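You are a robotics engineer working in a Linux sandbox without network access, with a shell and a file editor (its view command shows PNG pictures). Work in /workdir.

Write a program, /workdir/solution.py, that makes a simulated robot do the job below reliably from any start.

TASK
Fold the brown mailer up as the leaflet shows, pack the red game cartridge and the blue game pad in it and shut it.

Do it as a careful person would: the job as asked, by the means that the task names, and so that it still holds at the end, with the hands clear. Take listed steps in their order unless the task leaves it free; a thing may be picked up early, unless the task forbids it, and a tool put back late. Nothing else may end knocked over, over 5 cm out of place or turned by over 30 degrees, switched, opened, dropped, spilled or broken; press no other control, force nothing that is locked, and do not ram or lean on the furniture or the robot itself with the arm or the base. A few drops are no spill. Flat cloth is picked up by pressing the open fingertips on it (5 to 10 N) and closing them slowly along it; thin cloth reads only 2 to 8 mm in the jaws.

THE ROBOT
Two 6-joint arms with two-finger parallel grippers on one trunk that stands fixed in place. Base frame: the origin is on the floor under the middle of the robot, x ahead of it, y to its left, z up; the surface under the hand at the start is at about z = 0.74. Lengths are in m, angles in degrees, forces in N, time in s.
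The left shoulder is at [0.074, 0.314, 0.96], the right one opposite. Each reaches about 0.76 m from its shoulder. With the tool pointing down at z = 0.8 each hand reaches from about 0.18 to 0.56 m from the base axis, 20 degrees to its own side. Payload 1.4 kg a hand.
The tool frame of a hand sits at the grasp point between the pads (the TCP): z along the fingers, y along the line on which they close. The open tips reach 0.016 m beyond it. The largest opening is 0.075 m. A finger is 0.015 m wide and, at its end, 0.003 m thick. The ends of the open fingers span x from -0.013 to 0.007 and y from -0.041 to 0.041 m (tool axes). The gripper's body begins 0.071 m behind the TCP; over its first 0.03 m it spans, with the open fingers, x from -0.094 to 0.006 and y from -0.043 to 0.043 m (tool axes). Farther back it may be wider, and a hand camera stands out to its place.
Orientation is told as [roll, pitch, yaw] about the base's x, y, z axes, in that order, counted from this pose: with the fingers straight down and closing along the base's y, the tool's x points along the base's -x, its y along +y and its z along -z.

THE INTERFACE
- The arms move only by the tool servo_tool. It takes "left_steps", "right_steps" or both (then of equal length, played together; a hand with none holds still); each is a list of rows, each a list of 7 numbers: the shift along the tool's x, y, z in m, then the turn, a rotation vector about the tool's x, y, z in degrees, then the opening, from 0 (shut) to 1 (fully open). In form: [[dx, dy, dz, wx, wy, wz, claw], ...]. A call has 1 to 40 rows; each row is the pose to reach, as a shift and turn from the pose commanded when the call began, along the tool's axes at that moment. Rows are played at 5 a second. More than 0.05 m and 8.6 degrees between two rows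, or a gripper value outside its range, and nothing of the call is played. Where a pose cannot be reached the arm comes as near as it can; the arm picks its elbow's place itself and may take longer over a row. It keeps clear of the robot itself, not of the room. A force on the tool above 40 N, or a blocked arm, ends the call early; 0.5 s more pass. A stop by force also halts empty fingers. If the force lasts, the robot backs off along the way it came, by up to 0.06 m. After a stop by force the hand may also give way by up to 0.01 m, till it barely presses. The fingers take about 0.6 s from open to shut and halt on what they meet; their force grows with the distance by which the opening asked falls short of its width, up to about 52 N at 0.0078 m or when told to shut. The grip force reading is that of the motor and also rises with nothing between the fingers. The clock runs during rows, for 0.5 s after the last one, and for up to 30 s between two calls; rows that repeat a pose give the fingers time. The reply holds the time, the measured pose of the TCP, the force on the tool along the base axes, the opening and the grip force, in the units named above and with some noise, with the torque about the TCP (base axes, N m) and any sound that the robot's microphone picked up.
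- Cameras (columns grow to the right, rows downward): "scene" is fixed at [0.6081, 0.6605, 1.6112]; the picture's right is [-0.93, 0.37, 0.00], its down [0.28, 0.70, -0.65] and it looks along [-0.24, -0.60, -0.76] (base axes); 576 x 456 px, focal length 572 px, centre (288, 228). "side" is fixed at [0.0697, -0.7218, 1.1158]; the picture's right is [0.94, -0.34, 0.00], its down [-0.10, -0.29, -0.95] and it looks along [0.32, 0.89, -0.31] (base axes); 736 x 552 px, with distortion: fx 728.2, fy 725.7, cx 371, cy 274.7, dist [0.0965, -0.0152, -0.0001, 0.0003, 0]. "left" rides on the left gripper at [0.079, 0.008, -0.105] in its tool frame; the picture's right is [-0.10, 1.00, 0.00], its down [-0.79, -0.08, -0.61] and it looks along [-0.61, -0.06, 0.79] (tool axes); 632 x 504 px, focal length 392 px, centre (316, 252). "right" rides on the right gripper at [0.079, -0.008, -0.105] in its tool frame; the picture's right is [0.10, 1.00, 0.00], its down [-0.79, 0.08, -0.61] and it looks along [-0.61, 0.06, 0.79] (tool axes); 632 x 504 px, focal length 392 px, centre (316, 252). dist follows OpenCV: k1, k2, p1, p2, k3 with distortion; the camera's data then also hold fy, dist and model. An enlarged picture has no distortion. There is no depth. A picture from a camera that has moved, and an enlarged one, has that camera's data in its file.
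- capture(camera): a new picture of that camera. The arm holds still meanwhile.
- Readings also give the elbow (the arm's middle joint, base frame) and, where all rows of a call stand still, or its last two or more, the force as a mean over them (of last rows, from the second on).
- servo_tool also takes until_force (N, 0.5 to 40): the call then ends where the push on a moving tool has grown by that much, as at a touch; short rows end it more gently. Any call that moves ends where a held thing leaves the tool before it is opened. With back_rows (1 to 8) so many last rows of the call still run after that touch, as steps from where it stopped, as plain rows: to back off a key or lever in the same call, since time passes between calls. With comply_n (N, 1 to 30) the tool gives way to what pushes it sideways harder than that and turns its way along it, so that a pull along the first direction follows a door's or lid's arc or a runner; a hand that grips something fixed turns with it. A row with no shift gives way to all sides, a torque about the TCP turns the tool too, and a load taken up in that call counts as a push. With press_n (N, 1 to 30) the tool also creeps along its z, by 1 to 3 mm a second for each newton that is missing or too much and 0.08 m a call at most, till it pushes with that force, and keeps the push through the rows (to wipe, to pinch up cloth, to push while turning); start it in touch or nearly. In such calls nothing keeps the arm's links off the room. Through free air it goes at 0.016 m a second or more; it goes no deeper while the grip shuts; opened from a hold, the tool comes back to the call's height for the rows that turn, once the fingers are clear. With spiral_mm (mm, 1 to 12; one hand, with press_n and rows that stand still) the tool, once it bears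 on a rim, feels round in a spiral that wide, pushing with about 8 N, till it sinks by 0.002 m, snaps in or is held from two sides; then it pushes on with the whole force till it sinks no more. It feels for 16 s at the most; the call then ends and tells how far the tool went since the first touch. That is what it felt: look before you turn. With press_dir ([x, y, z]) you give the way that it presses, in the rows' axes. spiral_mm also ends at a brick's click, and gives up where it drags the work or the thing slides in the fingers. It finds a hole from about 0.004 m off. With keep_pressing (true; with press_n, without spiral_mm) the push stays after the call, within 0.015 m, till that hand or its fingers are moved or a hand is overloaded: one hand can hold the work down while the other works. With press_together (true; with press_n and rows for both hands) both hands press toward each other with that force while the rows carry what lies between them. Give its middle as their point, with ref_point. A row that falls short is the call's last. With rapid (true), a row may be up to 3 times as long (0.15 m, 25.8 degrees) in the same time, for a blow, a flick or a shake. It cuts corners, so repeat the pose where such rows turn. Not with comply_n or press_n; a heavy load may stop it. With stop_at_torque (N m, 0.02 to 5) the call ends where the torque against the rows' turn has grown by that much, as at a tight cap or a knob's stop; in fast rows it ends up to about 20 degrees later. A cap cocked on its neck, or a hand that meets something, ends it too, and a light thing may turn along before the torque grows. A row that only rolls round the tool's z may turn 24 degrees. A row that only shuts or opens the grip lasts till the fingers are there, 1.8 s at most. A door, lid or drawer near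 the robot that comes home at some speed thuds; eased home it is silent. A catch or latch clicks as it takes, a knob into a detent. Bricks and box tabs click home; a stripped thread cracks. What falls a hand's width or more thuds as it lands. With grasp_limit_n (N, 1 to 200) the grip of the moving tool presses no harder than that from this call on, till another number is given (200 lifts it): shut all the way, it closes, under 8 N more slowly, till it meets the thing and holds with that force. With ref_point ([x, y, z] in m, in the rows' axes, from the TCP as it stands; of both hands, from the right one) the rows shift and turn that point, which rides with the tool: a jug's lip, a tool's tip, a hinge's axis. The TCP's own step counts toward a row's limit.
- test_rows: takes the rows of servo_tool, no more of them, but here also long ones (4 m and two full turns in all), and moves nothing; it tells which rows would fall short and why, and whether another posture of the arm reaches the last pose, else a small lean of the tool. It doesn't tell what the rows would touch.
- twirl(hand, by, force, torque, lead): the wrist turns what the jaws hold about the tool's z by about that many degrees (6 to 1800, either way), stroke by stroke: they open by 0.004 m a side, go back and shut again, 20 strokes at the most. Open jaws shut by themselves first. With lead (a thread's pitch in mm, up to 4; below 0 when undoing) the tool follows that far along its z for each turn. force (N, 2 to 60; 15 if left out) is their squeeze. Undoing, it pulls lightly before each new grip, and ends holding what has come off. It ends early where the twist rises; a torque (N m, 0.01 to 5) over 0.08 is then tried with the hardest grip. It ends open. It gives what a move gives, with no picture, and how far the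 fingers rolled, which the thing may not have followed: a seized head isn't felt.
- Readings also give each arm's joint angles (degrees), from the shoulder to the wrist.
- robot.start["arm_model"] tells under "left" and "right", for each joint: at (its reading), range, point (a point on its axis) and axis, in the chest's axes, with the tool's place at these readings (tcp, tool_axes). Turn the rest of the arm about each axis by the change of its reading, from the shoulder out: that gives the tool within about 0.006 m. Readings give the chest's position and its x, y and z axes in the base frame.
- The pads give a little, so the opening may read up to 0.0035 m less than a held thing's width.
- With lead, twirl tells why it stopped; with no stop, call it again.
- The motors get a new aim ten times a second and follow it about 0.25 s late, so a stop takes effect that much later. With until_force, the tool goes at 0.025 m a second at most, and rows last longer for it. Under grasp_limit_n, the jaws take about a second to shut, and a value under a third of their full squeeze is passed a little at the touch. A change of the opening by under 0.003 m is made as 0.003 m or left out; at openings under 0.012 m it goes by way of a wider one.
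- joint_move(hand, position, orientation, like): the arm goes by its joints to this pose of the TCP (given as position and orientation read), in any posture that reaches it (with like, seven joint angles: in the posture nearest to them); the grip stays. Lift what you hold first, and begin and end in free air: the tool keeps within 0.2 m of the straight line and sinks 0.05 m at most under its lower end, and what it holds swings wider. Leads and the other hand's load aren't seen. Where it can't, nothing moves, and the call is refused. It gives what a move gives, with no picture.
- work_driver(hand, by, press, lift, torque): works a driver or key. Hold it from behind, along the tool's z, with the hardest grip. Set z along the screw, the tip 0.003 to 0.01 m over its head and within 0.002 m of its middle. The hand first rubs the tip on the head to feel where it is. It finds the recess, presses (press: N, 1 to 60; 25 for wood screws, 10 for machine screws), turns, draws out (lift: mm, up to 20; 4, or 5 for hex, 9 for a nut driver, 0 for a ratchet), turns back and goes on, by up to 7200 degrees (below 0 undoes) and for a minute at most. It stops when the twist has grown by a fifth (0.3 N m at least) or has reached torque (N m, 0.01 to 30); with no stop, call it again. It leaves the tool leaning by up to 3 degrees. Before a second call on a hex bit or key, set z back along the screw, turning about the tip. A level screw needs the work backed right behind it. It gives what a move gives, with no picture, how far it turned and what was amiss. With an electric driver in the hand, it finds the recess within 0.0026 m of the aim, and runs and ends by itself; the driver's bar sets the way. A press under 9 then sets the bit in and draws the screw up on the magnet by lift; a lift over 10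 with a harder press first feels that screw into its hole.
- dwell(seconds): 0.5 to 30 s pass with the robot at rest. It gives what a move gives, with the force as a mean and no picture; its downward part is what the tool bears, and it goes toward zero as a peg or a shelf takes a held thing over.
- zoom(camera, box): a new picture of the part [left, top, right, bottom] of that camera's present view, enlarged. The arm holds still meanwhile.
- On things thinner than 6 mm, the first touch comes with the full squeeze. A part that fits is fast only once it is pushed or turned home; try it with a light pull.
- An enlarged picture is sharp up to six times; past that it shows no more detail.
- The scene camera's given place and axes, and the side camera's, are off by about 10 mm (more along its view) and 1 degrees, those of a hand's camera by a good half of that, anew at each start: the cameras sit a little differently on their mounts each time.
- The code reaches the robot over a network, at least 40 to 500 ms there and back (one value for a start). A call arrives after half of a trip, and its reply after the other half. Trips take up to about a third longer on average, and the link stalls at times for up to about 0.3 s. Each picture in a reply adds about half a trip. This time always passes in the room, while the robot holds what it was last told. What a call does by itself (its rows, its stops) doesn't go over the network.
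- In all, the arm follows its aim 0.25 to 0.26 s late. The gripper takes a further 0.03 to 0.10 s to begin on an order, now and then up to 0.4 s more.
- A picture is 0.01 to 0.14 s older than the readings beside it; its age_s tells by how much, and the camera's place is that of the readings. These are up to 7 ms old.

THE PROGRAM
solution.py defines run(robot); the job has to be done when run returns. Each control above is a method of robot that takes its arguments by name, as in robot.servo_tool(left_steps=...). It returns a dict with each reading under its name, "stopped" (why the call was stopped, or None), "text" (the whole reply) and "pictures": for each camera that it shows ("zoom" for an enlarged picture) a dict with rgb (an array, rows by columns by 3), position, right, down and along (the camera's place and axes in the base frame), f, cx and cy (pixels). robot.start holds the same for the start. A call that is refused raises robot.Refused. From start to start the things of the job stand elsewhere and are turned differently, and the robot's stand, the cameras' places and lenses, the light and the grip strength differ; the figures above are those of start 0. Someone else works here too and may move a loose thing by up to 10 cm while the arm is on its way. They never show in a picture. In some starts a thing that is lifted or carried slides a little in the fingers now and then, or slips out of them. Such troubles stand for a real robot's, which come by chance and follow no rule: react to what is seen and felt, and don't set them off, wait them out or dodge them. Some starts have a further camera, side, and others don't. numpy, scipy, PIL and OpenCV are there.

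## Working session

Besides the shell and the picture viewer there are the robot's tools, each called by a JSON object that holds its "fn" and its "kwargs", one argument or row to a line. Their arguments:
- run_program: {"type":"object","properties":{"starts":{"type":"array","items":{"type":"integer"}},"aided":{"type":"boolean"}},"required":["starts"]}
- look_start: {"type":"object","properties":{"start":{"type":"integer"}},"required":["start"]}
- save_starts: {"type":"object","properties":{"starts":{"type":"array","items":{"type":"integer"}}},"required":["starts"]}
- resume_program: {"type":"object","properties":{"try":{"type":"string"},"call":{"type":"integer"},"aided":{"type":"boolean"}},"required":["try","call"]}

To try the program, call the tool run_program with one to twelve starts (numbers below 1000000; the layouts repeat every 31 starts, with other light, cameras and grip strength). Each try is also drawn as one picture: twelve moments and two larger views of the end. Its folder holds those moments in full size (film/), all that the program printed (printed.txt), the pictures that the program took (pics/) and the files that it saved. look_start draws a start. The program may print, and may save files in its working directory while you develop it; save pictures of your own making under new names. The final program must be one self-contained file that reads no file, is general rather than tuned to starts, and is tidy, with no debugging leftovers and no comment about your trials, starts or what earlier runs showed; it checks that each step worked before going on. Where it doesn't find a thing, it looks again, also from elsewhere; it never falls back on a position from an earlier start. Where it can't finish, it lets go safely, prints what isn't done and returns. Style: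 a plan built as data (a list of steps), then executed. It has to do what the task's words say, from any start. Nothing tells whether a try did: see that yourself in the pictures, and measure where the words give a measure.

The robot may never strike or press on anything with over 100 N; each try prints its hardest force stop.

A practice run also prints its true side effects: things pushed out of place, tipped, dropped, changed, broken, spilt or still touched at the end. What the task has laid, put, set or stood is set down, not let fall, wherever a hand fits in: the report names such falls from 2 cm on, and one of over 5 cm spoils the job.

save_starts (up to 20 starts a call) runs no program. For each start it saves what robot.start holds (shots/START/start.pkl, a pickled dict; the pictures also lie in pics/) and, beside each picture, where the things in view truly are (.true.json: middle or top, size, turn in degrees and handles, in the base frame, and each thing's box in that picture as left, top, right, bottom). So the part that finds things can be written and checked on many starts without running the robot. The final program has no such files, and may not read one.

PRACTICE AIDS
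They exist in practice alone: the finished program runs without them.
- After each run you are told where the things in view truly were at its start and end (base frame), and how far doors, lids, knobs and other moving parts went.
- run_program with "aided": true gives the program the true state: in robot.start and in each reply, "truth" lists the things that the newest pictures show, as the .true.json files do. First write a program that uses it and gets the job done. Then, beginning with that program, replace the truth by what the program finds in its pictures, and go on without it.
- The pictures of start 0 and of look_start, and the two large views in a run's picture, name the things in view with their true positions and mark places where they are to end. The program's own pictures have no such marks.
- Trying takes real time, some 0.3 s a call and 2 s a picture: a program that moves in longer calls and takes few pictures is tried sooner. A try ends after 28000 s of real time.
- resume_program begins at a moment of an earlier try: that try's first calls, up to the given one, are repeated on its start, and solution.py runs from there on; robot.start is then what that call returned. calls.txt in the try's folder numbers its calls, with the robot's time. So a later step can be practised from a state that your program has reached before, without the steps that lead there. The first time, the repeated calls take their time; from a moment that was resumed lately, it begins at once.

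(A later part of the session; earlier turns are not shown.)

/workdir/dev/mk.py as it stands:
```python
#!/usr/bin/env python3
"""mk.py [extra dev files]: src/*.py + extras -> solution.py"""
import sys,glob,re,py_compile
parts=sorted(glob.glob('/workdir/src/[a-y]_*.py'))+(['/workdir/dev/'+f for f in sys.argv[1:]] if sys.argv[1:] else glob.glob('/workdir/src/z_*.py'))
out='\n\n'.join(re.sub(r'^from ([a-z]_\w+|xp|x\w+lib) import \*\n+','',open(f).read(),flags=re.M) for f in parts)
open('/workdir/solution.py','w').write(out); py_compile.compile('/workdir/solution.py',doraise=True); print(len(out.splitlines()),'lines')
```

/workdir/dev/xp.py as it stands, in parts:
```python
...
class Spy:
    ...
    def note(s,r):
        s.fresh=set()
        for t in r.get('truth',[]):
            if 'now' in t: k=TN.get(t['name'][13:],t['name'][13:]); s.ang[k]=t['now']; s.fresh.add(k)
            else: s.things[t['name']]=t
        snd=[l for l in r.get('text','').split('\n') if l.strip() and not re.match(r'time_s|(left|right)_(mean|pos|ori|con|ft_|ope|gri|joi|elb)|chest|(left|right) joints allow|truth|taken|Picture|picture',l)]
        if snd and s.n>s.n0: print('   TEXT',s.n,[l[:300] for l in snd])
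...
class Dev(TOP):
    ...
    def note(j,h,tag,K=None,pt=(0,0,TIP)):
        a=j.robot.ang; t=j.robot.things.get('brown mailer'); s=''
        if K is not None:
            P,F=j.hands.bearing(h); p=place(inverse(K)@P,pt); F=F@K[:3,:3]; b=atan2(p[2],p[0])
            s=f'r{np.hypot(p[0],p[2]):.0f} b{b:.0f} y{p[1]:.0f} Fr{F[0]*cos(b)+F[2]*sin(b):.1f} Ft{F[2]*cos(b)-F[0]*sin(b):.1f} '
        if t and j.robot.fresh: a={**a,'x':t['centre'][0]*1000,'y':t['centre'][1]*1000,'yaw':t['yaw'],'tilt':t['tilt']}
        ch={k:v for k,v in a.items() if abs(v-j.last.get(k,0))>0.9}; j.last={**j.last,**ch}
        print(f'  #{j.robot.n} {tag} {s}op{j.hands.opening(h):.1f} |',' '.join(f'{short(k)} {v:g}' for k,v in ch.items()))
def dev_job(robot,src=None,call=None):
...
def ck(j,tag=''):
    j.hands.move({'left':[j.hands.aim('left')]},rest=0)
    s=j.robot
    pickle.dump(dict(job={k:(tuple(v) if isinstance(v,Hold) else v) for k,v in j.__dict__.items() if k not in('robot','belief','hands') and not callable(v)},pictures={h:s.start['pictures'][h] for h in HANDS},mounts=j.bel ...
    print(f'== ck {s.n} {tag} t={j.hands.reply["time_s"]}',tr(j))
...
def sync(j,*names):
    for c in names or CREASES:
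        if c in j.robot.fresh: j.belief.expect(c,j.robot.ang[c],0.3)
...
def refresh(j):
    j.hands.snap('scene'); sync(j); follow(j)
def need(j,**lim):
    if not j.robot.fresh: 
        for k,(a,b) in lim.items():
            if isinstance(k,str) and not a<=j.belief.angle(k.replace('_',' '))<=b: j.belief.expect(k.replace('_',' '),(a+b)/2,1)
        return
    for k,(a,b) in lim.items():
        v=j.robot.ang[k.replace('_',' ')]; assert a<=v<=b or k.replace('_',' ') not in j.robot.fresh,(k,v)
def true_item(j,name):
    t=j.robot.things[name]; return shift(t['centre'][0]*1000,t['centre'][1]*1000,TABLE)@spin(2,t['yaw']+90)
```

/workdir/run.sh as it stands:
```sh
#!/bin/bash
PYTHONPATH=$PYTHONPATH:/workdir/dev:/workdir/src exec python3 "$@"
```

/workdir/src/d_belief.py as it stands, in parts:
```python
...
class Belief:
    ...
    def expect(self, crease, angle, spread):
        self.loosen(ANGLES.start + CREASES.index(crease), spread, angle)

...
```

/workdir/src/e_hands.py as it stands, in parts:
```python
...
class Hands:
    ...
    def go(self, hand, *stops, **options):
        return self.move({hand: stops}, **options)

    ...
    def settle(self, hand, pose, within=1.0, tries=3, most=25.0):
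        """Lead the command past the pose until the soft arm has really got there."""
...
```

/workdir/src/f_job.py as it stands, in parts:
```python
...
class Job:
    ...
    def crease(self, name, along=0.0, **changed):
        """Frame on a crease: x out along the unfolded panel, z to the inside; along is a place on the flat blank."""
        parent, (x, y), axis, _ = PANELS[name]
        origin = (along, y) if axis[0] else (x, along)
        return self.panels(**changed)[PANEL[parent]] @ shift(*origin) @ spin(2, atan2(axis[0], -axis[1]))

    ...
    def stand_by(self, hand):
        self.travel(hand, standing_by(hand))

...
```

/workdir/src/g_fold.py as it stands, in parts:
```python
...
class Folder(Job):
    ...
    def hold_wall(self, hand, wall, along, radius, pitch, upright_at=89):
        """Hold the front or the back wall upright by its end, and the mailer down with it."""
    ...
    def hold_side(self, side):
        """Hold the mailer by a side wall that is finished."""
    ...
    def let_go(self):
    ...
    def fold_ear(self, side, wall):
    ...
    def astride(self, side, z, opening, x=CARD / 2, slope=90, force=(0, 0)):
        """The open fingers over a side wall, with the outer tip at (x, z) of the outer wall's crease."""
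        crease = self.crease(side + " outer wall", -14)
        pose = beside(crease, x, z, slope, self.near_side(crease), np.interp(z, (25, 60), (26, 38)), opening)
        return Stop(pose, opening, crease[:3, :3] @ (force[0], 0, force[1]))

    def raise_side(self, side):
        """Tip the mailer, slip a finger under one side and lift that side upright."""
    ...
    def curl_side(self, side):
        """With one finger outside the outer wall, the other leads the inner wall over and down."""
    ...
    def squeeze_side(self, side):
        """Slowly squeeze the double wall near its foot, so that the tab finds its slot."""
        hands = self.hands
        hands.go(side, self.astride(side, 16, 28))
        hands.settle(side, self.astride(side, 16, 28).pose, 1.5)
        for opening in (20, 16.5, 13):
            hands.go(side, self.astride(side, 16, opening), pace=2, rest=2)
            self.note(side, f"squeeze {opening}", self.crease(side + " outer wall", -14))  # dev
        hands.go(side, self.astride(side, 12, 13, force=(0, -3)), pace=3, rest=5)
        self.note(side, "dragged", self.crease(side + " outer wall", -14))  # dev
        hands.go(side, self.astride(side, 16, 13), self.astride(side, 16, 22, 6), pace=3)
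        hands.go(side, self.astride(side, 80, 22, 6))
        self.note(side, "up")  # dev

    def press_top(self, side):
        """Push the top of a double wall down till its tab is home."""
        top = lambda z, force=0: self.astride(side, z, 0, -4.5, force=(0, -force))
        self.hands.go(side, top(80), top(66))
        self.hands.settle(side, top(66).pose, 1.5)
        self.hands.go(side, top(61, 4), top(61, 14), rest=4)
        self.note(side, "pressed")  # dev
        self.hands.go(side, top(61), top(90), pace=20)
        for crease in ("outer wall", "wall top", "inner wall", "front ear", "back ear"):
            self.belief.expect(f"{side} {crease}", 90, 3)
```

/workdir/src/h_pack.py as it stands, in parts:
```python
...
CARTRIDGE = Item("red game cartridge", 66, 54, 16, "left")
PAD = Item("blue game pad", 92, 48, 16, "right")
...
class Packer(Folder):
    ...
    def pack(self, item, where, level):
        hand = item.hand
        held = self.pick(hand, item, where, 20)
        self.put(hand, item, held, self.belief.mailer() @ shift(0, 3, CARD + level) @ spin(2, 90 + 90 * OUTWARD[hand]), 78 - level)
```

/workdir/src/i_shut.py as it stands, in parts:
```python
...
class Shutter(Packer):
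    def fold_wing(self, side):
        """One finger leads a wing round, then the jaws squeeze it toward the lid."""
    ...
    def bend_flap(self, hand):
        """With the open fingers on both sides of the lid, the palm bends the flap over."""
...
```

```bash
cd /workdir
python3 - <<'E'
s=open('src/g_fold.py').read()
a=s.index('        hands.go(side, self.astride(side, 16, 28))'); b=s.index('    def press_top')
s=s[:a]+'''        hands.go(side, self.astride(side, 14, 27))
        hands.settle(side, self.astride(side, 14, 27).pose, 1.5)
        for opening in (20, 16.5, 13, 9.5):
            hands.go(side, self.astride(side, 14, opening), pace=2, rest=2)
            self.note(side, f"squeeze {opening}", self.crease(side + " outer wall", -14))  # dev
        for opening in (13, 17, 22):
            hands.go(side, self.astride(side, 14, opening, opening / 3 - 1.5), pace=2)
            self.note(side, f"open {opening}", self.crease(side + " outer wall", -14))  # dev
        hands.go(side, self.astride(side, 80, 22, 6))
        self.note(side, "up")  # dev

'''+s[b:]
open('src/g_fold.py','w').write(s)
E
cat > dev/x8.py <<'E'
from xp import *
def side(j,s):
    j.raise_side(s); j.curl_side(s); need(j,**{s+'_inner_wall':(40,130)}); ck(j,'curled')
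    j.squeeze_side(s); ck(j,'squeezed'); j.press_top(s); refresh(j); 
    j.let_go(); refresh(j); ck(j,'locked '+s); need(j,**{s+'_wall_top':(78,110)})
def run(robot):
    j=dev_job(robot,'044_start3',169)
    side(j,'right')
    j.belief.expect('back',83,1); sync(j)
    j.hold_side('right'); refresh(j); j.fold_ear('left','front'); j.fold_ear('left','back'); refresh(j); ck(j,'left ears')
    side(j,'left')
    j.stand_by('left'); j.stand_by('right'); refresh(j)
    j.pack(CARTRIDGE,true_item(j,'red game cartridge'),0); j.stand_by('left'); refresh(j); ck(j,'cartridge'); print(j.robot.things['red game cartridge'])
    j.pack(PAD,true_item(j,'blue game pad'),16); j.stand_by('right'); refresh(j); ck(j,'pad'); print(j.robot.things['blue game pad'])
    j.hold_wall('left','front',42,40,28,85); j.fold_wing('right'); j.let_go(); refresh(j); ck(j,'right wing')
    j.hold_wall('right','front',42,40,28,85); j.fold_wing('left'); j.let_go(); refresh(j); ck(j,'left wing')
    j.bend_flap('left'); refresh(j); ck(j,'flap')
E
./run.sh dev/dry.py x8 044_start3 169 | tail -3; python3 dev/mk.py xp.py x8.py
```

```text
  #322 cage 112 r100 b171 y-32 Fr-0.0 Ft-0.0 op75.0 | 
  #323 flap op75.0 | 
== ck 325 flap t=336.4 [0.397, 0.021, 0.742] -87.0 0 Lfroear -23.5? Lwaltop 1.1? Loutwal 0.7? fro 88.9? bac 87.9? Lwin 0.6? Rbacear 79.5? fla 30.8? Rwaltop 1.2? Rinnwal 1.0? Rfroear 77.7?
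1405 lines
```

{"fn": "resume_program", "kwargs": {
  "try": "044_start3",
  "call": 169,
  "aided": true
}}

```text
start 3: the program ran to its end; ended at 881 s after 197 calls; force stops 0; side effects: none; picture: runs/045_start3/film.png
truly, at the start (base frame, m): brown mailer middle [0.354, 0.161, 0.741], turned 25.0 degrees; red game cartridge middle [0.491, 0.365, 0.748], turned 108.0 degrees; brown mailer inside top [0.352, 0.164, 0.743], turned 25.0 degrees; blue game pad middle [0.388, -0.234, 0.748], turned -28.0 degrees; brown mailer left front ear middle [0.294, 0.049, 0.741], turned to -0.0 degrees (shut 90.0, open 0.0); brown mailer left inner wall middle [0.194, 0.086, 0.741], turned to -0.0 degrees (shut 90.0, open 0.0); brown mailer left wall top middle [0.223, 0.1, 0.741], turned to -0.0 degrees (shut 90.0, open 0.0); brown mailer left outer wall middle [0.252, 0.113, 0.741], turned to -0.0 degrees (shut 90.0, open 0.0); brown mailer front wall middle [0.387, 0.09, 0.741], turned to 0.0 degrees (shut 90.0, open 0.0); brown mailer back wall middle [0.321, 0.231, 0.741], turned to -0.0 degrees (shut 90.0, open 0.0); brown mailer lid middle [0.289, 0.301, 0.741], turned to -0.0 degrees (shut 90.0, open 0.0); brown mailer left lid wing middle [0.205, 0.262, 0.741], turned to 0.0 degrees (shut 90.0, open 0.0); brown mailer left back ear middle [0.23, 0.187, 0.741], turned to 0.0 degrees (shut 90.0, open 0.0); brown mailer right lid wing middle [0.374, 0.34, 0.741], turned to 0.0 degrees (shut 90.0, open 0.0); brown mailer right back ear middle [0.414, 0.273, 0.741], turned to 0.0 degrees (shut 90.0, open 0.0); brown mailer tuck flap middle [0.259, 0.367, 0.741], turned to -0.0 degrees (shut 90.0, open 0.0)
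truly, at the end (base frame, m): brown mailer middle [0.424, 0.084, 0.741], turned -85.0 degrees; red game cartridge middle [0.431, 0.081, 0.751], turned 7.0 degrees; brown mailer inside top [0.428, 0.084, 0.743], turned -85.0 degrees; blue game pad middle [0.413, 0.08, 0.767], turned 5.0 degrees; brown mailer tuck flap middle [0.449, 0.086, 0.908], turned to 54.5 degrees (shut 90.0, open 0.0); brown mailer lid middle [0.471, 0.088, 0.847], turned to 1.5 degrees (shut 90.0, open 0.0); brown mailer right lid wing middle [0.472, -0.004, 0.847], turned to 21.8 degrees (shut 90.0, open 0.0); brown mailer left lid wing middle [0.46, 0.18, 0.847], turned to 6.6 degrees (shut 90.0, open 0.0); brown mailer right wall top middle [0.431, 0.004, 0.799], turned to 92.1 degrees (shut 90.0, open 0.0); brown mailer left wall top middle [0.417, 0.163, 0.8], turned to 90.3 degrees (shut 90.0, open 0.0); brown mailer back wall middle [0.473, 0.088, 0.771], turned to 90.2 degrees (shut 90.0, open 0.0); brown mailer right inner wall middle [0.431, 0.008, 0.771], turned to 87.2 degrees (shut 90.0, open 0.0); brown mailer front wall middle [0.375, 0.079, 0.77], turned to 89.9 degrees (shut 90.0, open 0.0); brown mailer right back ear middle [0.459, 0.006, 0.769], turned to 89.4 degrees (shut 90.0, open 0.0); brown mailer right outer wall middle [0.432, 0.0, 0.771], turned to 89.5 degrees (shut 90.0, open 0.0); brown mailer left inner wall middle [0.417, 0.16, 0.771], turned to 89.0 degrees (shut 90.0, open 0.0)
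truly, parts that move: brown mailer left front ear turns from 90 (shut) to 0 (open) degrees: -0 at the start, -23.5 to 132.8 on the way, 89.4 at the end; brown mailer left inner wall turns from 90 (shut) to 0 (open) degrees: -0 at the start, -0 to 105.2 on the way, 89 at the end; brown mailer left wall top turns from 90 (shut) to 0 (open) degrees: -0 at the start, -0 to 98.7 on the way, 90.3 at the end; brown mailer left outer wall turns from 90 (shut) to 0 (open) degrees: -0 at the start, -0 to 90.4 on the way, 89.5 at the end; brown mailer front wall turns from 90 (shut) to 0 (open) degrees: 0 at the start, 0 to 91.3 on the way, 89.9 at the end; brown mailer back wall turns from 90 (shut) to 0 (open) degrees: -0 at the start, -0 to 91.3 on the way, 90.2 at the end; brown mailer lid turns from 90 (shut) to 0 (open) degrees: -0 at the start, -4.4 to 7.7 on the way, 1.5 at the end; brown mailer left lid wing turns from 90 (shut) to 0 (open) degrees: 0 at the start, -1.6 to 19.2 on the way, 6.6 at the end
 x 413 y 74 yaw -81 til 0
  #300 put [-0.8 -1.9 -4.   0.6  0.2 -0.2] op47.1 | x 423 y 80 yaw -87 til 2
== ck 305 pad t=729.3 [0.428, 0.079, 0.741] -86.0 0 Lfroear 89.4 Linnwal 88.4 Lwaltop 90.9 Loutwal 89.5 fro 89.3 bac 89.1 lid -1.5 Lwin -1.2 Lbacear 89.4 Rbacear 89.4? fla 29.3 Routwal 89.5? Rwaltop 92.9 Rinnwal 86.4? Rfroear 89.4
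{'name': 'blue game pad', 'centre': [0.42, 0.076, 0.767], 'size': [0.048, 0.092, 0.016], 'yaw': 4.0, 'tilt': 0, 'foot_top_z': [0.759, 0.775]}
  #313 holds op2.6 | x 429 y 79 yaw -86 til 4
  #320 wing 15 r39 b23 y-5 Fr0.2 Ft1.5 op34.3 | fro 91.3 bac 91.3 Rwin 14.7 x 427 yaw -87 til 6
  #321 wing 55 r34 b40 y-5 Fr-1.6 Ft2.0 op48.6 | Rwin 41.8
  #322 wing 90 r15 b50 y3 Fr-2.8 Ft3.3 op45.5 | lid 7.7 Rwin 37.4
  #323 wing 120 r4 b99 y1 Fr0.2 Ft4.7 op34.3 | lid 5.5 Rwin 22.7 y 81 yaw -86
  #324 wing 156 r22 b162 y-1 Fr1.5 Ft0.5 op15.9 | lid 2.7 x 428 til 5
  #325 held op15.9 | x 427
  #326 wing op45.2 | fro 89.9 x 424 y 78 yaw -88
== ck 331 right wing t=785.2 [0.424, 0.079, 0.741] -86.0 0 Lfroear 89.4 Linnwal 88.8 Lwaltop 90.5 Loutwal 89.5 fro 89.8 bac 90.8? lid 2.7? Lwin -1.2 Lbacear 89.4 Rwin 22.0 Rbacear 89.4 fla 29.3? Routwal 89.5 Rwaltop 92.4 Rinnwal 86.9 Rfroear 89.4?
  #338 holds op2.6 | lid 0.4 y 80 yaw -85
  #344 wing 15 r36 b23 y4 Fr1.6 Ft1.3 op34.6 | fro 91.3 Lwin 13.5 x 423 yaw -84 til 7
  #345 wing 55 r32 b27 y3 Fr-2.1 Ft3.3 op49.9 | Lwin 19.2 x 422
  #346 wing 90 r10 b33 y-2 Fr-1.5 Ft3.1 op46.8 | lid 7.2 Lwin 11.9
  #347 wing 120 r10 b151 y-3 Fr1.6 Ft0.2 op34.3 | lid 3.8 Lwin 8.3 y 79 til 6
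  #348 wing 156 r25 b164 y-1 Fr0.8 Ft0.4 op15.6 | fro 90.1 lid 1.7
  #349 held op15.6 | til 5
  #350 wing op44.5 | Lwin 6.7 Rinnwal 87.2 x 420 y 81 yaw -83
== ck 355 left wing t=847.4 [0.42, 0.081, 0.741] -84.0 0 Lfroear 89.4? Linnwal 89.0 Lwaltop 90.3 Loutwal 89.5 fro 89.9 bac 90.8? lid 1.5? Lwin 6.7 Lbacear 89.4 Rwin 21.8 Rbacear 89.4 fla 29.3? Routwal 89.5 Rwaltop 92.1 Rinnwal 87.2 Rfroear 89.4
  #361 cage 60 r44 b165 y-42 Fr2.4 Ft1.9 op73.3 | lid 4.4 fla 59.2 x 421 y 82 yaw -84 til 0
  #362 cage 90 r68 b164 y-41 Fr3.5 Ft3.0 op73.3 | lid 7.3 fla 82.4 x 424 y 84 yaw -85
  #363 cage 112 r69 b178 y-42 Fr8.4 Ft3.4 op73.6 | bac 90.2 lid 4.1 fla 105.2 til 2
  #364 flap op73.3 | lid 1.5 fla 54.5 til 0
== ck 366 flap t=880.9 [0.424, 0.084, 0.741] -85.0 0 Lfroear 89.4? Linnwal 89.0 Lwaltop 90.3 Loutwal 89.5? fro 89.9 bac 90.2 lid 1.5 Lwin 6.6 Lbacear 89.4? Rwin 21.8 Rbacear 89.4 fla 54.5 Routwal 89.5 Rwaltop 92.1 Rinnwal 87.2 Rfroear 89.4?
```

```bash
cd /workdir; grep -n "" runs/045_start3/printed.txt | sed -n '8,75p' | cut -c1-260
```

```text
8:  #179 curled r40 b106 y1 Fr-4.5 Ft2.0 op27.8 | Routwal 90.4 Rwaltop 94.1 Rinnwal 45.3 Rfroear 90.9
9:== ck 180 curled t=456.9 [0.397, 0.021, 0.741] -87.0 0 Lfroear -23.5? Linnwal 0.5? Lwaltop 1.3? Loutwal 1.0 fro 84.7 bac 88.1 Lwin 0.6 Lbacear 0.6 Rbacear 90.0 fla 30.8? Routwal 90.4 Rwaltop 94.8 Rinnwal 45.1 Rfroear 90.4
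10:  #185 squeeze 20 r16 b124 y3 Fr1.0 Ft-0.7 op20.5 | fro 85.7 Rwaltop 81 Rinnwal 85.3 Rfroear 89.5
11:  #186 squeeze 16.5 r15 b117 y3 Fr0.9 Ft-0.4 op16.9 | Routwal 89.2 Rwaltop 75.1 Rinnwal 96.5 y 22
12:   TEXT 187 ['stopped in row 3 (right hand): the held thing left the tool; the commanded pose is now the measured one']
13:stopped: stopped in row 3 (right hand): the held thing left the tool; the commanded pose is now the measured one
14:astray right [ 7.1 -2.5  0.2]
15:  #187 squeeze 13 r14 b106 y4 Fr-0.2 Ft-0.4 op12.2 | Rwaltop 70.3 Rinnwal 106 x 398 y 21
16:   TEXT 188 ['heard: click']
17:  #188 squeeze 9.5 r13 b109 y-1 Fr0.5 Ft-0.4 op8.8 | fro 88.2 Rwaltop 81 Rinnwal 99.4 y 22
18:  #189 open 13 r13 b113 y-3 Fr0.6 Ft-0.8 op13.0 | Rinnwal 97.9
19:  #190 open 17 r13 b115 y-4 Fr0.2 Ft-0.6 op17.2 | 
20:  #191 open 22 r13 b116 y-5 Fr0.3 Ft-0.7 op23.1 | 
21:  #192 up op23.1 | 
22:astray left [ 15.8 -17.4  42.1]
23:== ck 193 squeezed t=479.8 [0.398, 0.022, 0.741] -87.0 0 Lfroear -23.5? Linnwal 0.5? Lwaltop 1.3 Loutwal 0.9 fro 88.5? bac 88.2 Lwin 0.6 Lbacear 0.7 Rbacear 89.4 fla 30.8? Routwal 89.6 Rwaltop 81.3 Rinnwal 97.9 Rfroear 89.4
24:  #196 pressed op0.0 | Routwal 90.4 Rwaltop 94.1 Rinnwal 85.2
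25:== ck 203 locked right t=496.4 [0.398, 0.022, 0.741] -87.0 0 Lfroear -23.5? Linnwal 0.5? Lwaltop 1.2 Loutwal 0.8 fro 88.6 bac 88.4? Lbacear 0.6 Rbacear 89.4 fla 30.8? Routwal 89.5 Rwaltop 94.0 Rinnwal 85.3 Rfroear 89.4
26:  #209 holds op8.8 | Rinnwal 86.3 x 397 y 25
27:  #213 behind r43 b-40 y-1 Fr-0.5 Ft-0.5 op0.0 | bac 88.5 x 396
28:  #214 sweep -2 r34 b3 y-1 Fr-0.6 Ft1.3 op0.0 | Lfroear 27.4 fro 89.4 x 397
29:  #215 sweep 43 r31 b37 y-0 Fr-0.4 Ft1.7 op0.0 | Lfroear 56.8
30:  #216 sweep 77 r36 b83 y0 Fr-0.3 Ft1.6 op0.0 | Lfroear 93.1 Lwin -1.6
31:  #217 sweep 123 r29 b119 y-0 Fr0.1 Ft1.9 op0.0 | Lfroear 127.4 til 1
32:  #218 sweep 124 r29 b125 y-0 Fr0.1 Ft2.0 op0.0 | Lfroear 132.7
33:  #220 ear op0.0 | Lfroear 77.6 til 0
34:  #223 behind r44 b-18 y-0 Fr-2.0 Ft-1.7 op0.0 | 
35:  #224 sweep 22 r35 b26 y4 Fr-1.6 Ft1.4 op0.0 | Lbacear 35.4 x 396 y 24
36:  #225 sweep 66 r33 b61 y3 Fr-0.6 Ft2.1 op0.0 | Lbacear 71
37:  #226 sweep 101 r32 b104 y1 Fr0.7 Ft0.8 op0.0 | Lbacear 113
38:  #227 sweep 124 r30 b113 y5 Fr0.1 Ft1.7 op0.0 | Lbacear 125.9
39:  #228 sweep 124 r30 b127 y-1 Fr0.6 Ft0.6 op0.0 | Lbacear 138.2
40:  #230 ear op0.0 | Lbacear 80.4
41:== ck 232 left ears t=565.4 [0.396, 0.024, 0.742] -87.0 0 Lfroear 77.5 Linnwal 0.5? Lwaltop 1.1 fro 89.7 bac 88.8? Lwin -1.4 Lbacear 80.4 Rbacear 89.4 fla 30.8? Routwal 89.6 Rwaltop 94.5 Rinnwal 85.9 Rfroear 89.4
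42:  #235 tipped r154 b11 y-0 Fr-2.4 Ft-0.1 op0.0 | y 23 yaw -86 til 9
43:  #237 lifted r101 b26 y-3 Fr-1.6 Ft1.1 op0.0 | Linnwal 9.8 Lwaltop 10.9 Loutwal 20.2 y 24 yaw -87 til 1
44:  #238 sweep 62 r100 b60 y-4 Fr-0.1 Ft1.5 op0.0 | Lfroear 85 Linnwal 6.6 Lwaltop 7.7 Loutwal 54.9 fro 88 x 395 yaw -86
45:  #239 sweep 92 r99 b91 y-2 Fr1.2 Ft0.8 op0.0 | Lfroear 89.3 Linnwal 5.3 Lwaltop 6.2 Loutwal 88.6
46:  #240 curl 40 r92 b97 y-1 Fr-0.3 Ft2.0 op20.5 | Linnwal 13.7 Lwaltop 28.4 Loutwal 90.4 Lbacear 90.1 til 0
47:  #241 curl 80 r73 b101 y-2 Fr-0.8 Ft0.2 op50.2 | Linnwal 12 Lwaltop 72.4
48:  #242 curl 120 r48 b100 y-3 Fr-2.2 Ft0.4 op46.3 | Linnwal 28.2 Lwaltop 98.6 Loutwal 88.2
49:  #243 curled r39 b108 y-3 Fr-3.9 Ft2.1 op27.6 | Linnwal 46.6 Loutwal 89.5
50:== ck 244 curled t=595.6 [0.395, 0.024, 0.741] -86.0 0 Lfroear 89.4 Linnwal 48.7 Lwaltop 98.7 Loutwal 89.6 fro 88.4 bac 88.9? lid -0.7? Lwin -1.4? Lbacear 89.4 Rbacear 89.4 fla 30.8? Routwal 89.6 Rwaltop 94.5 Rinnwal 86.0 Rfroear 89.4
51:  #249 squeeze 20 r21 b122 y-6 Fr-1.0 Ft0.8 op21.1 | Linnwal 83 Lwaltop 82.3 y 23
52:  #250 squeeze 16.5 r20 b115 y-7 Fr-0.9 Ft0.8 op17.4 | Linnwal 94.5 Lwaltop 75.1
53:   TEXT 251 ['stopped in row 3 (left hand): the held thing left the tool; the commanded pose is now the measured one']
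54:stopped: stopped in row 3 (left hand): the held thing left the tool; the commanded pose is now the measured one
55:astray left [ 6.5 -1.   3.8]
56:  #251 squeeze 13 r19 b109 y-8 Fr-0.1 Ft0.1 op13.0 | Linnwal 105.2 Lwaltop 70.6 x 398
57:   TEXT 252 ['heard: click']
58:  #252 squeeze 9.5 r16 b109 y-1 Fr-0.5 Ft0.1 op13.0 | Linnwal 98.2 Lwaltop 81 x 395
59:  #253 open 13 r15 b106 y-0 Fr-0.4 Ft-0.0 op13.0 | 
60:  #254 open 17 r15 b105 y1 Fr-0.5 Ft0.1 op16.9 | fro 88.9
61:  #255 open 22 r15 b109 y1 Fr-0.5 Ft0.2 op22.9 | 
62:  #256 up op22.9 | 
63:== ck 257 squeezed t=619.7 [0.395, 0.023, 0.742] -86.0 0 Lfroear 89.4 Linnwal 97.7 Lwaltop 81.5 Loutwal 89.6 fro 88.9? bac 88.9? lid -0.7? Lwin -1.3 Lbacear 89.4 Rbacear 89.4 fla 30.8? Routwal 89.6 Rwaltop 94.6 Rinnwal 85.9 Rfroear 89.4
64:  #259 pressed op0.0 | Linnwal 88.2 Lwaltop 91.1
65:astray right [25.8 16.4 28.3]
66:== ck 266 locked left t=635.0 [0.42, 0.038, 0.741] -87.0 0 Lfroear 89.4 Linnwal 87.8 Lwaltop 91.5 Loutwal 89.5 fro 89.2 bac 88.9? lid -0.7? Lwin -1.3 Lbacear 89.4 Rbacear 89.4 fla 30.8? Routwal 89.5 Rwaltop 93.4 Rinnwal 85.9 Rfroear 89.4
67:  #274 picked [ 0.5 -0.3  0.   0.1  0.1  0.1] op53.0 | bac 89.6 lid 0.7 fla 24.8 Routwal 89.5 x 420 y 38 yaw -87
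68:   TEXT 282 ['the left forearm leant on something, up to 5 N']
69:  #282 put [-7.4  7.  -8.7 -1.7 -1.4  0.7] op53.0 | bac 88.5 lid -4.1 x 425 y 41 yaw -89 til 7
70:   TEXT 283 ['the left forearm leant on something, up to 5 N']
71:   TEXT 284 ['the left forearm leant on something, up to 4 N']
72:== ck 287 cartridge t=687.4 [0.413, 0.074, 0.741] -81.0 0 Lfroear 89.4 Linnwal 88.4 Lwaltop 90.9 Loutwal 89.5 fro 89.1 bac 88.9 lid -1.4 Lwin -1.2 Lbacear 89.4 Rbacear 89.4? fla 29.1 Routwal 89.5? Rwaltop 92.9 Rinnwal 86.2? Rfroear 89.4
73:{'name': 'red game cartridge', 'centre': [0.421, 0.072, 0.751], 'size': [0.054, 0.066, 0.016], 'yaw': 11.0, 'tilt': 0, 'foot_top_z': [0.743, 0.759]}
74:  #292 picked [ 0.2  0.1  1.4 -0.4  0.  -0.2] op47.1 | lid -1.4 fla 29.1 Rwaltop 92.9 x 413 y 74 yaw -81 til 0
75:  #300 put [-0.8 -1.9 -4.   0.6  0.2 -0.2] op47.1 | x 423 y 80 yaw -87 til 2
```

View /workdir/runs/045_start3/film.png

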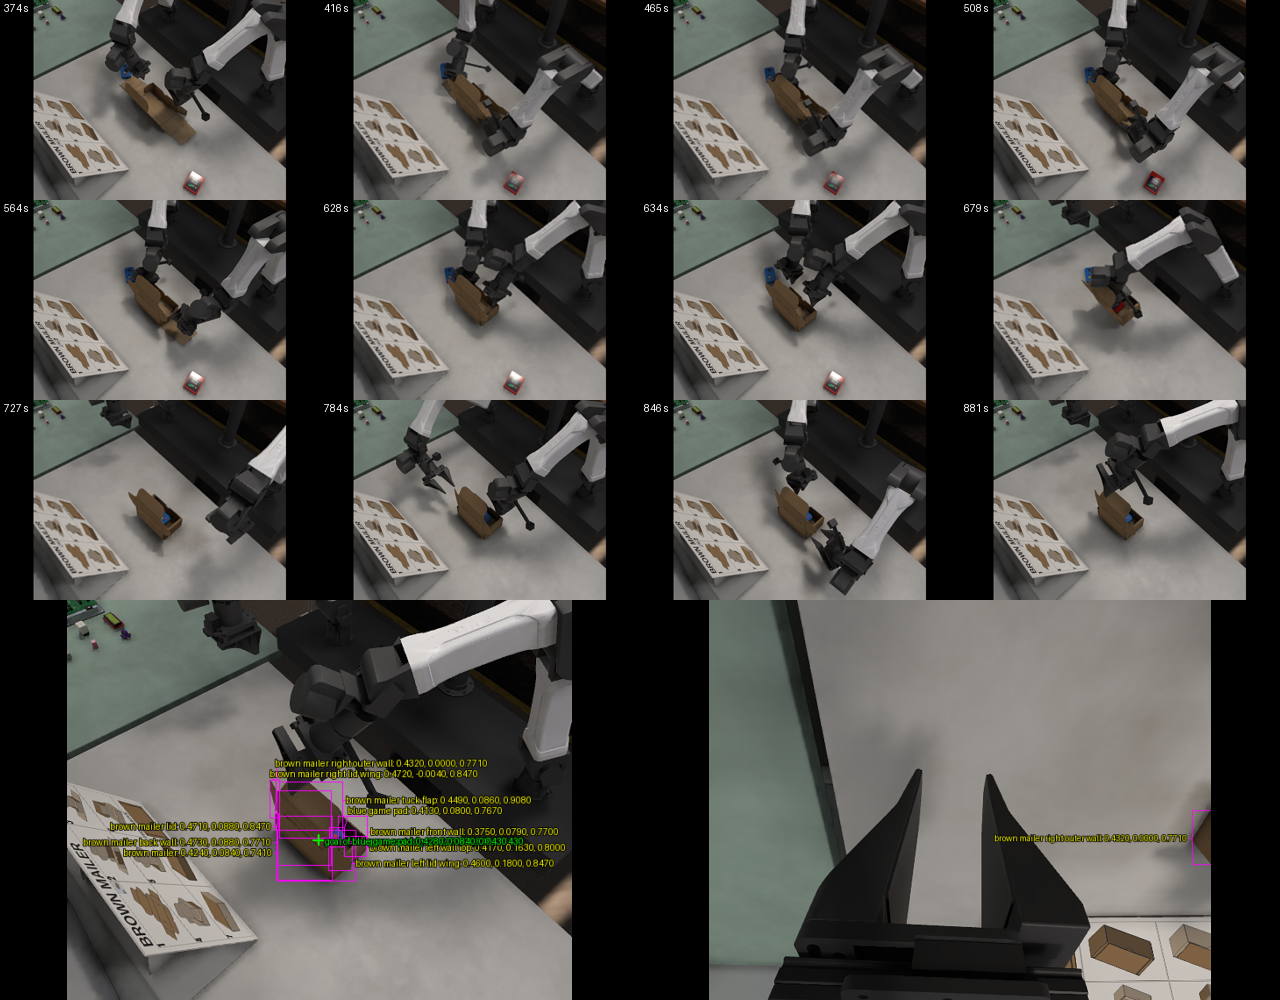

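```bash
cd /workdir; cat runs/*/printed.txt | grep -a -E "TEXT|stopped:" | sed -E 's/TEXT [0-9]+//; s/[0-9]+(\.[0-9]+)?/N/g' | sort | uniq -c | sort -rn | cut -c1-420 | head -30; cat src/d_belief.py src/c_see.py
```

```text
     10     ['taken']
      6     ['right hand out of reach, approached as far as the arm can: row N (row N: the arm would meet the other arm; short by N m and N degrees)']
      3 stopped: stopped in row N (right hand): the held thing left the tool; the commanded pose is now the measured one
      3     ['the left forearm leant on something, up to N N']
      3     ['heard: click']
      2 stopped: stopped in row N (right hand): the arm was blocked (hand on something outside); the commanded pose is now the measured one
      2     ['stopped in row N (right hand): the held thing left the tool; the commanded pose is now the measured one']
      1 stopped: stopped in row N (left hand): the held thing left the tool; the commanded pose is now the measured one
      1     ['the right forearm leant on something, up to N N']
      1     ['stopped in row N (left hand): the held thing left the tool; the commanded pose is now the measured one']
      1     ['left_mean force: [N, N, N]', 'right_mean force: [N, -N, N]']
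      1     ['left_mean force: [-N, N, N]', 'right_mean force: [N, N, N]']
      1     ['left_mean force: [-N, N, N]', 'right_mean force: [N, N, -N]']
      1     ['left_mean force: [-N, N, N]', 'right_mean force: [-N, -N, N]']
      1     ['left hand out of reach, approached as far as the arm can: row N (row N: the arm would meet the other arm; short by N m and N degrees)']
from c_see import *

# ---------------------------------------------------------------- what is known of the mailer and the arms

POSE, ANGLES, PLAY = slice(0, 6), slice(6, 22), slice(22, 28)
ARM = {"left": slice(28, 45), "right": slice(45, 62)}
ARM_SPREAD = [1.5, 1.0, 1.0, 2.5, 2.5, 2.5, 2, 2, 2, 0.3, 0.3, 0.6, 0.6, 0.6, 0.15, 0.15, 0.15]
JOINT_SAG = np.array([0, 0.04, 0.12, 0.35, 0.6, 0.6])


def gravity_sag(hand, q):
    """How far the arm's own weight bends each joint beyond its reading."""
    frames = arm_frames(hand, q)
    spots = np.array([f[:3, 3] for f in frames[2:5]] + [place(frames[6], (-30, 0, -80))]) / 1000
    weights = np.outer([10.5, 6.4, 3.9, 6.9], (0, 0, -1))
    return JOINT_SAG * [np.cross(spots - f[:3, 3] / 1000, weights)[max(j - 2, 0) + (j > 1) - (j == 5):].sum(0) @ f[:3, axis]
                        for j, (f, (_, axis)) in enumerate(zip(frames, LINKS))]


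class Belief:
    """Mean and covariance of the mailer's pose, its crease angles and the errors of both arms."""

    def __init__(self, mounts):
        self.mounts, self.nudged = mounts, None
        self.x = np.zeros(62)
        self.cov = np.diag(np.r_[np.zeros(28), ARM_SPREAD, ARM_SPREAD] ** 2)

    def mailer(self, x=None):
        p = (self.x if x is None else x)[POSE]
        return shift(p[0], p[1], TABLE + p[3]) @ spin(2, p[2]) @ spin(0, p[4]) @ spin(1, p[5])

    def angle(self, crease):
        return self.x[ANGLES][CREASES.index(crease)]

    def _base_error(self, hand, x):
        return arm_base(hand) @ motion([*x[ARM[hand]][6:11], 0]) @ inverse(arm_base(hand))

    def true_tool(self, hand, reading):
        q = joints_for(hand, reading)[0]
        return self._tool(hand, q + gravity_sag(hand, q), self.x)

    def _tool(self, hand, q, x):
        return self._base_error(hand, x) @ arm_frames(hand, q + x[ARM[hand]][:6] + x[PLAY])[-1]

    def _camera(self, hand, q, x):
        return self._tool(hand, q, x) @ self.mounts[hand] @ motion(x[ARM[hand]][11:])

    def command_for(self, hand, tool):
        """The reading at which the tool truly has this pose, and the room to the arm's limits there."""
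        q = joints_for(hand, inverse(self._base_error(hand, self.x)) @ tool)[0]
        reading = arm_frames(hand, q - gravity_sag(hand, q) - self.x[ARM[hand]][:6])[-1]
        return reading, min(joints_for(hand, reading)[1], joints_for(hand, tool)[1])

    def loosen(self, index, spread, value=None):
        """Forget what was known of one number."""
        self.cov[index, :] = self.cov[:, index] = 0
        self.cov[index, index] = spread ** 2
        if value is not None:
            self.x[index] = value

    def expect(self, crease, angle, spread):
        self.loosen(ANGLES.start + CREASES.index(crease), spread, angle)

    def jostle(self, distance, angle):
        self.cov[POSE, POSE] += np.diag(np.array([distance, distance, angle, 0, 0, 0]) ** 2)

    def _views(self, hand, q, x):
        """Poses that take each panel from the flat blank into the camera's frame."""
        return inverse(self._camera(hand, q, x)) @ self.mailer(x) @ panel_frames(x[ANGLES])

    def _edges_in_view(self, picture, views, angles, hidden):
        """Numbers of the rim points that show in the picture."""
        g = views[RIM_PANEL]
        eyes = -np.einsum("pij,pi->pj", views[:, :3, :3], views[:, :3, 3])
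        toward = unit(eyes[RIM_PANEL] - RIM_POINT)
        face, cut = toward[:, 2] * np.sign(RIM_POINT[:, 2]), (toward * RIM_OUT).sum(1)
        bend = np.abs(np.r_[0, angles])[np.maximum(RIM_PANEL, RIM_BEYOND)]
        keep = np.where(RIM_BEYOND < 0, (face > 0.05) | (cut > 0.15), (bend > 35) & (RIM_POINT[:, 2] < 0) & (face > 0.05))
        points = np.einsum("nij,nj->ni", g[:, :3, :3], RIM_POINT) + g[:, :3, 3]
        at = pixels(picture, points)
        size = np.array(hidden.shape[::-1])
        keep &= (points[:, 2] > 50) & (at > 6).all(1) & (at < size - 7).all(1)
        keep[keep] = ~hidden[at[keep, 1].astype(int), at[keep, 0].astype(int)]
        chosen = np.flatnonzero(keep)
        clear = np.ones(len(chosen), bool)
        for panel, (view, eye) in enumerate(zip(views, eyes)):
            local = (points[chosen] - view[:3, 3]) @ view[:3, :3]
            for level in (-0.4 * CARD, 0.4 * CARD):
                part = (level - eye[2]) / (local[:, 2] - eye[2] + 1e-9)
                hit = panel_at(eye + part[:, None] * (local - eye)) == panel
                clear &= ~(hit & (part > 0) & (part < 0.995) & (RIM_PANEL[chosen] != panel))
        return chosen[clear], (face > 0.05)[chosen[clear]]

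    def worth(self, picture, camera, hidden, wanted):
        """How well a picture from this camera pose would tell the wanted numbers of the state."""
        views = inverse(camera) @ self.mailer() @ panel_frames(self.x[ANGLES])
        rims = self._edges_in_view(picture, views, self.x[ANGLES], hidden)[0][::3]
        if len(rims) < 20:
            return -np.inf
        if self.nudged is None or (self.nudged[0] != self.x).any():
            self.nudged = self.x.copy(), np.array([self.mailer(x) @ panel_frames(x[ANGLES]) for x in self.x + 0.01 * np.eye(62)[:22]])
        _, _, share, jac = edge_slopes(picture, rims, views, inverse(camera) @ self.nudged[1])
        information = jac.T * (share * np.where(RIM_BEYOND[rims] < 0, 0.02, 0.005)) @ jac
        spread = np.maximum(np.diag(self.cov)[:22], 1e-4)
        spread[wanted] = np.maximum(spread[wanted], 25)
        return -np.log(np.diag(np.linalg.inv(information + np.diag(1 / spread)))[wanted] + 0.3).mean()

    def see(self, picture, hand, reading, hidden):
        """Fit the mailer's edges to a picture of a hand's camera."""
        q = joints_for(hand, reading)[0]
        q = q + gravity_sag(hand, q)
        for index in range(PLAY.start, PLAY.stop):
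            self.loosen(index, 0.15, 0.0)
        rgb = cv2.GaussianBlur(picture["rgb"].astype(np.float32), (0, 0), 0.9)
        shade = np.dstack([np.log(rgb.mean(2) + 12), 3 * (rgb[..., 0] - rgb[..., 2]) / (rgb[..., 0] + rgb[..., 2] + 24)])
        hidden = hidden | robot_mask(rgb)
        values, vectors = np.linalg.eigh(self.cov)
        root = vectors[:, values > 1e-8] * np.sqrt(values[values > 1e-8])
        own = np.r_[0:28, ARM[hand]]
        own = own[np.diag(self.cov)[own] > 1e-8]
        start, z = self.x.copy(), np.zeros(root.shape[1])
        for blur in (10, 6, 3, 1.5, 0, 0, 0):
            x = start + root @ z
            views = self._views(hand, q, x)
            rims, near = self._edges_in_view(picture, views, x[ANGLES], hidden)
            if len(rims) < 20:
                return None
            moved = np.array([self._views(hand, q, x + 0.01 * np.eye(62)[i]) for i in own])
            at, normal, share, jac = edge_slopes(picture, rims, views, moved)
            jac = jac @ root[own]
            reach = 4 if not blur else int(min(7 * blur, 3 * norm(jac).max()) + 4)
            offsets = np.arange(-reach, reach + 0.01, 0.5)
            strength = edge_strength(shade, hidden, at, normal, offsets)
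            if blur:
                z = self._scan(z, jac, strength * share[:, None], offsets, blur)
            else:
                z, information, found = self._settle(z, jac, strength, share, offsets)
        self.x = start + root @ z
        self.cov = root @ np.linalg.solve(information, root.T)
        self.last = dict(at=at, normal=normal, found=found, rims=rims, play=self.x[PLAY].copy(), near=near, views=self._views(hand, q, self.x))
        self.x[PLAY] = 0
        return found.mean()

    @staticmethod
    def _scan(z, jac, strength, offsets, blur):
        """Search along the ways in which the picture can differ most from what is expected."""
        strength = cv2.GaussianBlur(cv2.dilate(strength.astype(np.float32), np.ones((1, 2 * int(blur) + 1))), (0, 1), blur)
        strength -= np.median(strength, axis=1, keepdims=True) * 0.5
        sizes, ways = np.linalg.eigh(jac.T @ jac)
        ways = [way for way in ways.T[::-1][:12] if np.percentile(abs(jac @ way), 98) > 0.4 * blur]
        rows, step = np.arange(len(jac)), np.zeros_like(z)
        for way in ways * 3:
            span = min(3.5, offsets[-1] / np.percentile(abs(jac @ way), 98))
            tried = step + np.linspace(-span, span, 41)[:, None] * way
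            index = np.clip(np.round((tried @ jac.T - offsets[0]) * 2), 0, len(offsets) - 1).astype(int)
            step = tried[np.argmax(strength[rows, index].sum(1) - 0.75 * ((z + tried) ** 2).sum(1))]
        return z + step

    @staticmethod
    def _settle(z, jac, strength, share, offsets):
        """Least squares on the nearest edge to each rim point."""
        inner = strength[:, 1:-1]
        peaks = (inner >= strength[:, :-2]) & (inner > strength[:, 2:])
        best = np.argmax(inner * peaks * np.exp(-(offsets[1:-1] / 2.5) ** 2), axis=1) + 1
        rows = np.arange(len(best))
        before, top, after = (strength[rows, best + k] for k in (-1, 0, 1))
        miss = offsets[best] + 0.25 * np.clip((before - after) / (before - 2 * top + after - 1e-9), -1, 1)
        step = np.zeros_like(z)
        for _ in range(4):
            weight = peaks[rows, best - 1] * (top > 0.2) * top * share / (1 + ((miss - jac @ step) / 1.5) ** 2) ** 2 / 2.5 ** 2
            information = jac.T * weight @ jac + np.eye(len(z))
            step = np.linalg.solve(information, jac.T * weight @ miss - z)
        return z + step, information, (weight > 0) & (abs(miss - jac @ step) < 1.5)


def edge_slopes(picture, rims, views, moved):
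    """Rim points in the picture: place, normal, weight, and how far each nudge of the views shifts them across."""
    panel, point = RIM_PANEL[rims], np.c_[RIM_POINT[rims], np.ones(len(rims))]
    points = np.einsum("nij,nj->ni", views[panel, :3], point)
    at = pixels(picture, points)
    along = pixels(picture, points + np.einsum("nij,nj->ni", views[panel, :3, :3], np.cross(RIM_OUT[rims], (0, 0, 1)))) - at
    normal = unit(along)[:, ::-1] * (1, -1)
    moved = pixels(picture, np.einsum("knij,nj->kni", moved[:, panel, :3], point))
    return at, normal, np.clip(norm(along) / 2, 0.1, 1), ((moved - at) * normal).sum(2).T / 0.01


def robot_mask(rgb):
    """The robot's hands: large, dark and without colour."""
    level = np.percentile(rgb.max(2), 85)
    dark = (rgb.max(2) < 0.42 * level) & (rgb[..., 0] - rgb[..., 2] < 0.2 * rgb[..., 0] + 3)
    dark = cv2.morphologyEx(dark.astype(np.uint8), cv2.MORPH_OPEN, np.ones((9, 9)))
    return cv2.dilate(dark, np.ones((11, 11))) > 0


def edge_strength(shade, hidden, at, normal, offsets):
    """For each point, how clearly (0 to 1) an edge runs along it at each offset across it."""
    spots = at[:, None] + np.r_[offsets[0] - 1, offsets[0] - 0.5, offsets, offsets[-1] + 0.5, offsets[-1] + 1][:, None] * normal[:, None]
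    along = (normal[:, ::-1] * (1, -1))[:, None]
    profile = sum(sample(shade, spots + k * along) for k in (-3, -1.5, 0, 1.5, 3)) / 5
    rise = norm(profile[:, 4:] - profile[:, :-4])
    return rise ** 2 / (rise ** 2 + 0.1 ** 2) * (sample(hidden.astype(np.float32), spots[:, 2:-2]) < 0.5)
from b_model import *

# ---------------------------------------------------------------- seeing


def camera_pose(picture):
    """The camera's pose as the robot tells it."""
    u, _, v = np.linalg.svd(np.array([picture["right"], picture["down"], picture["along"]]).T)
    m = shift(*np.multiply(picture["position"], 1000))
    m[:3, :3] = u @ v
    return m


def pixels(picture, points):
    """Pixel places of points that are given in the camera's frame."""
    depth = np.maximum(points[..., 2:], 1.0)
    return points[..., :2] / depth * picture["f"] + (picture["cx"] - 0.5, picture["cy"] - 0.5)


def sample(image, where):
    return cv2.remap(image, where.astype(np.float32), None, cv2.INTER_LINEAR, borderMode=cv2.BORDER_REPLICATE)


def ball_mask(picture, camera, balls, margin):
    """The part of a picture that is covered by balls."""
    mask = np.zeros(picture["rgb"].shape[:2], np.uint8)
    points = place(inverse(camera), balls[:, :3])
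    for point, radius in zip(points, balls[:, 3]):
        if point[2] > 30 and norm(point[:2]) < 1.3 * point[2] + radius:
            cv2.circle(mask, pixels(picture, point).astype(int).tolist(), int((radius + margin) * picture["f"] / point[2]), 1, -1)
    return mask > 0


# Outline of one finger as its camera sees it, from the middle of its pad: ends, points, way out.
FINGER_EDGES = [((6, 2.85, 14), (6, 7.08, -10), 12, (0, 1, 0)), ((6.1, 8.99, -16), (6.1, 19.01, -40), 12, (0, 1, 0)),
                ((-8, -0.17, 12), (-20.43, 0, -2), 8, (0, -1, 0)), ((-20.43, 0, -2), (-45.61, 1.75, -30), 12, (0, -1, 0)),
                ((6, 0.6, 15.9), (6, 1.8, 15.9), 3, (0, 0, 1))]
CAMERA_MOUNT = {hand: np.array([[-0.0977 * s, -0.7872, -0.6091, 79.4], [0.9952, -0.0772 * s, -0.0598 * s, 7.8 * s],
                                [0, -0.6118, 0.7909, -104.8], [0, 0, 0, 1]]) for hand, s in SIDE.items()}


def fit_mount(picture, hand, opening):
    """Where the hand's camera really sits on the tool, from the outline of the open fingers."""
    rows = [(np.add(a, (0, opening / 2, 0)) + np.subtract(b, a) * (k + 0.5) / n, unit(np.subtract(b, a)), out)
            for a, b, n, out in FINGER_EDGES for k in range(n)]
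    points, along, out = (np.vstack([v, v * (1, -1, 1)]) for v in map(np.array, zip(*rows)))
    bright = cv2.GaussianBlur(np.log(picture["rgb"].max(2) + 25.0).astype(np.float32), (0, 0), 0.8)

    def seen(error, extra=0.0):
        return pixels(picture, place(inverse(CAMERA_MOUNT[hand] @ motion(error)), points + extra))

    error = np.zeros(6)
    normal = unit(seen(error, along) - seen(error))[:, ::-1] * (1, -1)
    normal *= np.sign((normal * (seen(error, out) - seen(error))).sum(1))[:, None]
    slopes = np.array([seen(step) - seen(error) for step in np.eye(6)])
    grid = np.mgrid[-12:12.1:1, -12:12.1:1, -16:16.1:2].reshape(3, -1).T
    tried = seen(error) + np.einsum("gk,knc->gnc", grid, slopes[:3])
    score = np.clip(sample(bright, tried + 2.5 * normal) - sample(bright, tried - 2.5 * normal), -0.3, 0.3).sum(1)
    error[:3] = grid[score.argmax()]
    prior = np.diag(1 / np.array([8, 8, 10, 0.3, 0.3, 0.3]) ** 2)
    for reach in (7, 5, 3, 2, 2):
        offsets = np.arange(-reach, reach + 0.01, 0.25)
        spots = seen(error)[:, None] + offsets[:, None] * normal[:, None]
        rise = sample(bright, spots + 0.5 * normal[:, None]) - sample(bright, spots - 0.5 * normal[:, None])
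        miss = offsets[rise.argmax(1)]
        weight = (rise.max(1) > 0.04) / (1 + (3 * miss / reach) ** 2) ** 2
        jac = np.array([((seen(error + step) - seen(error)) * normal).sum(1) for step in np.eye(6)]).T
        error = error + np.linalg.solve(jac.T * weight @ jac + prior, jac.T * weight @ miss - prior @ error)
    return CAMERA_MOUNT[hand] @ motion(error), np.mean((abs(miss) <= 0.75) & (weight > 0))
```

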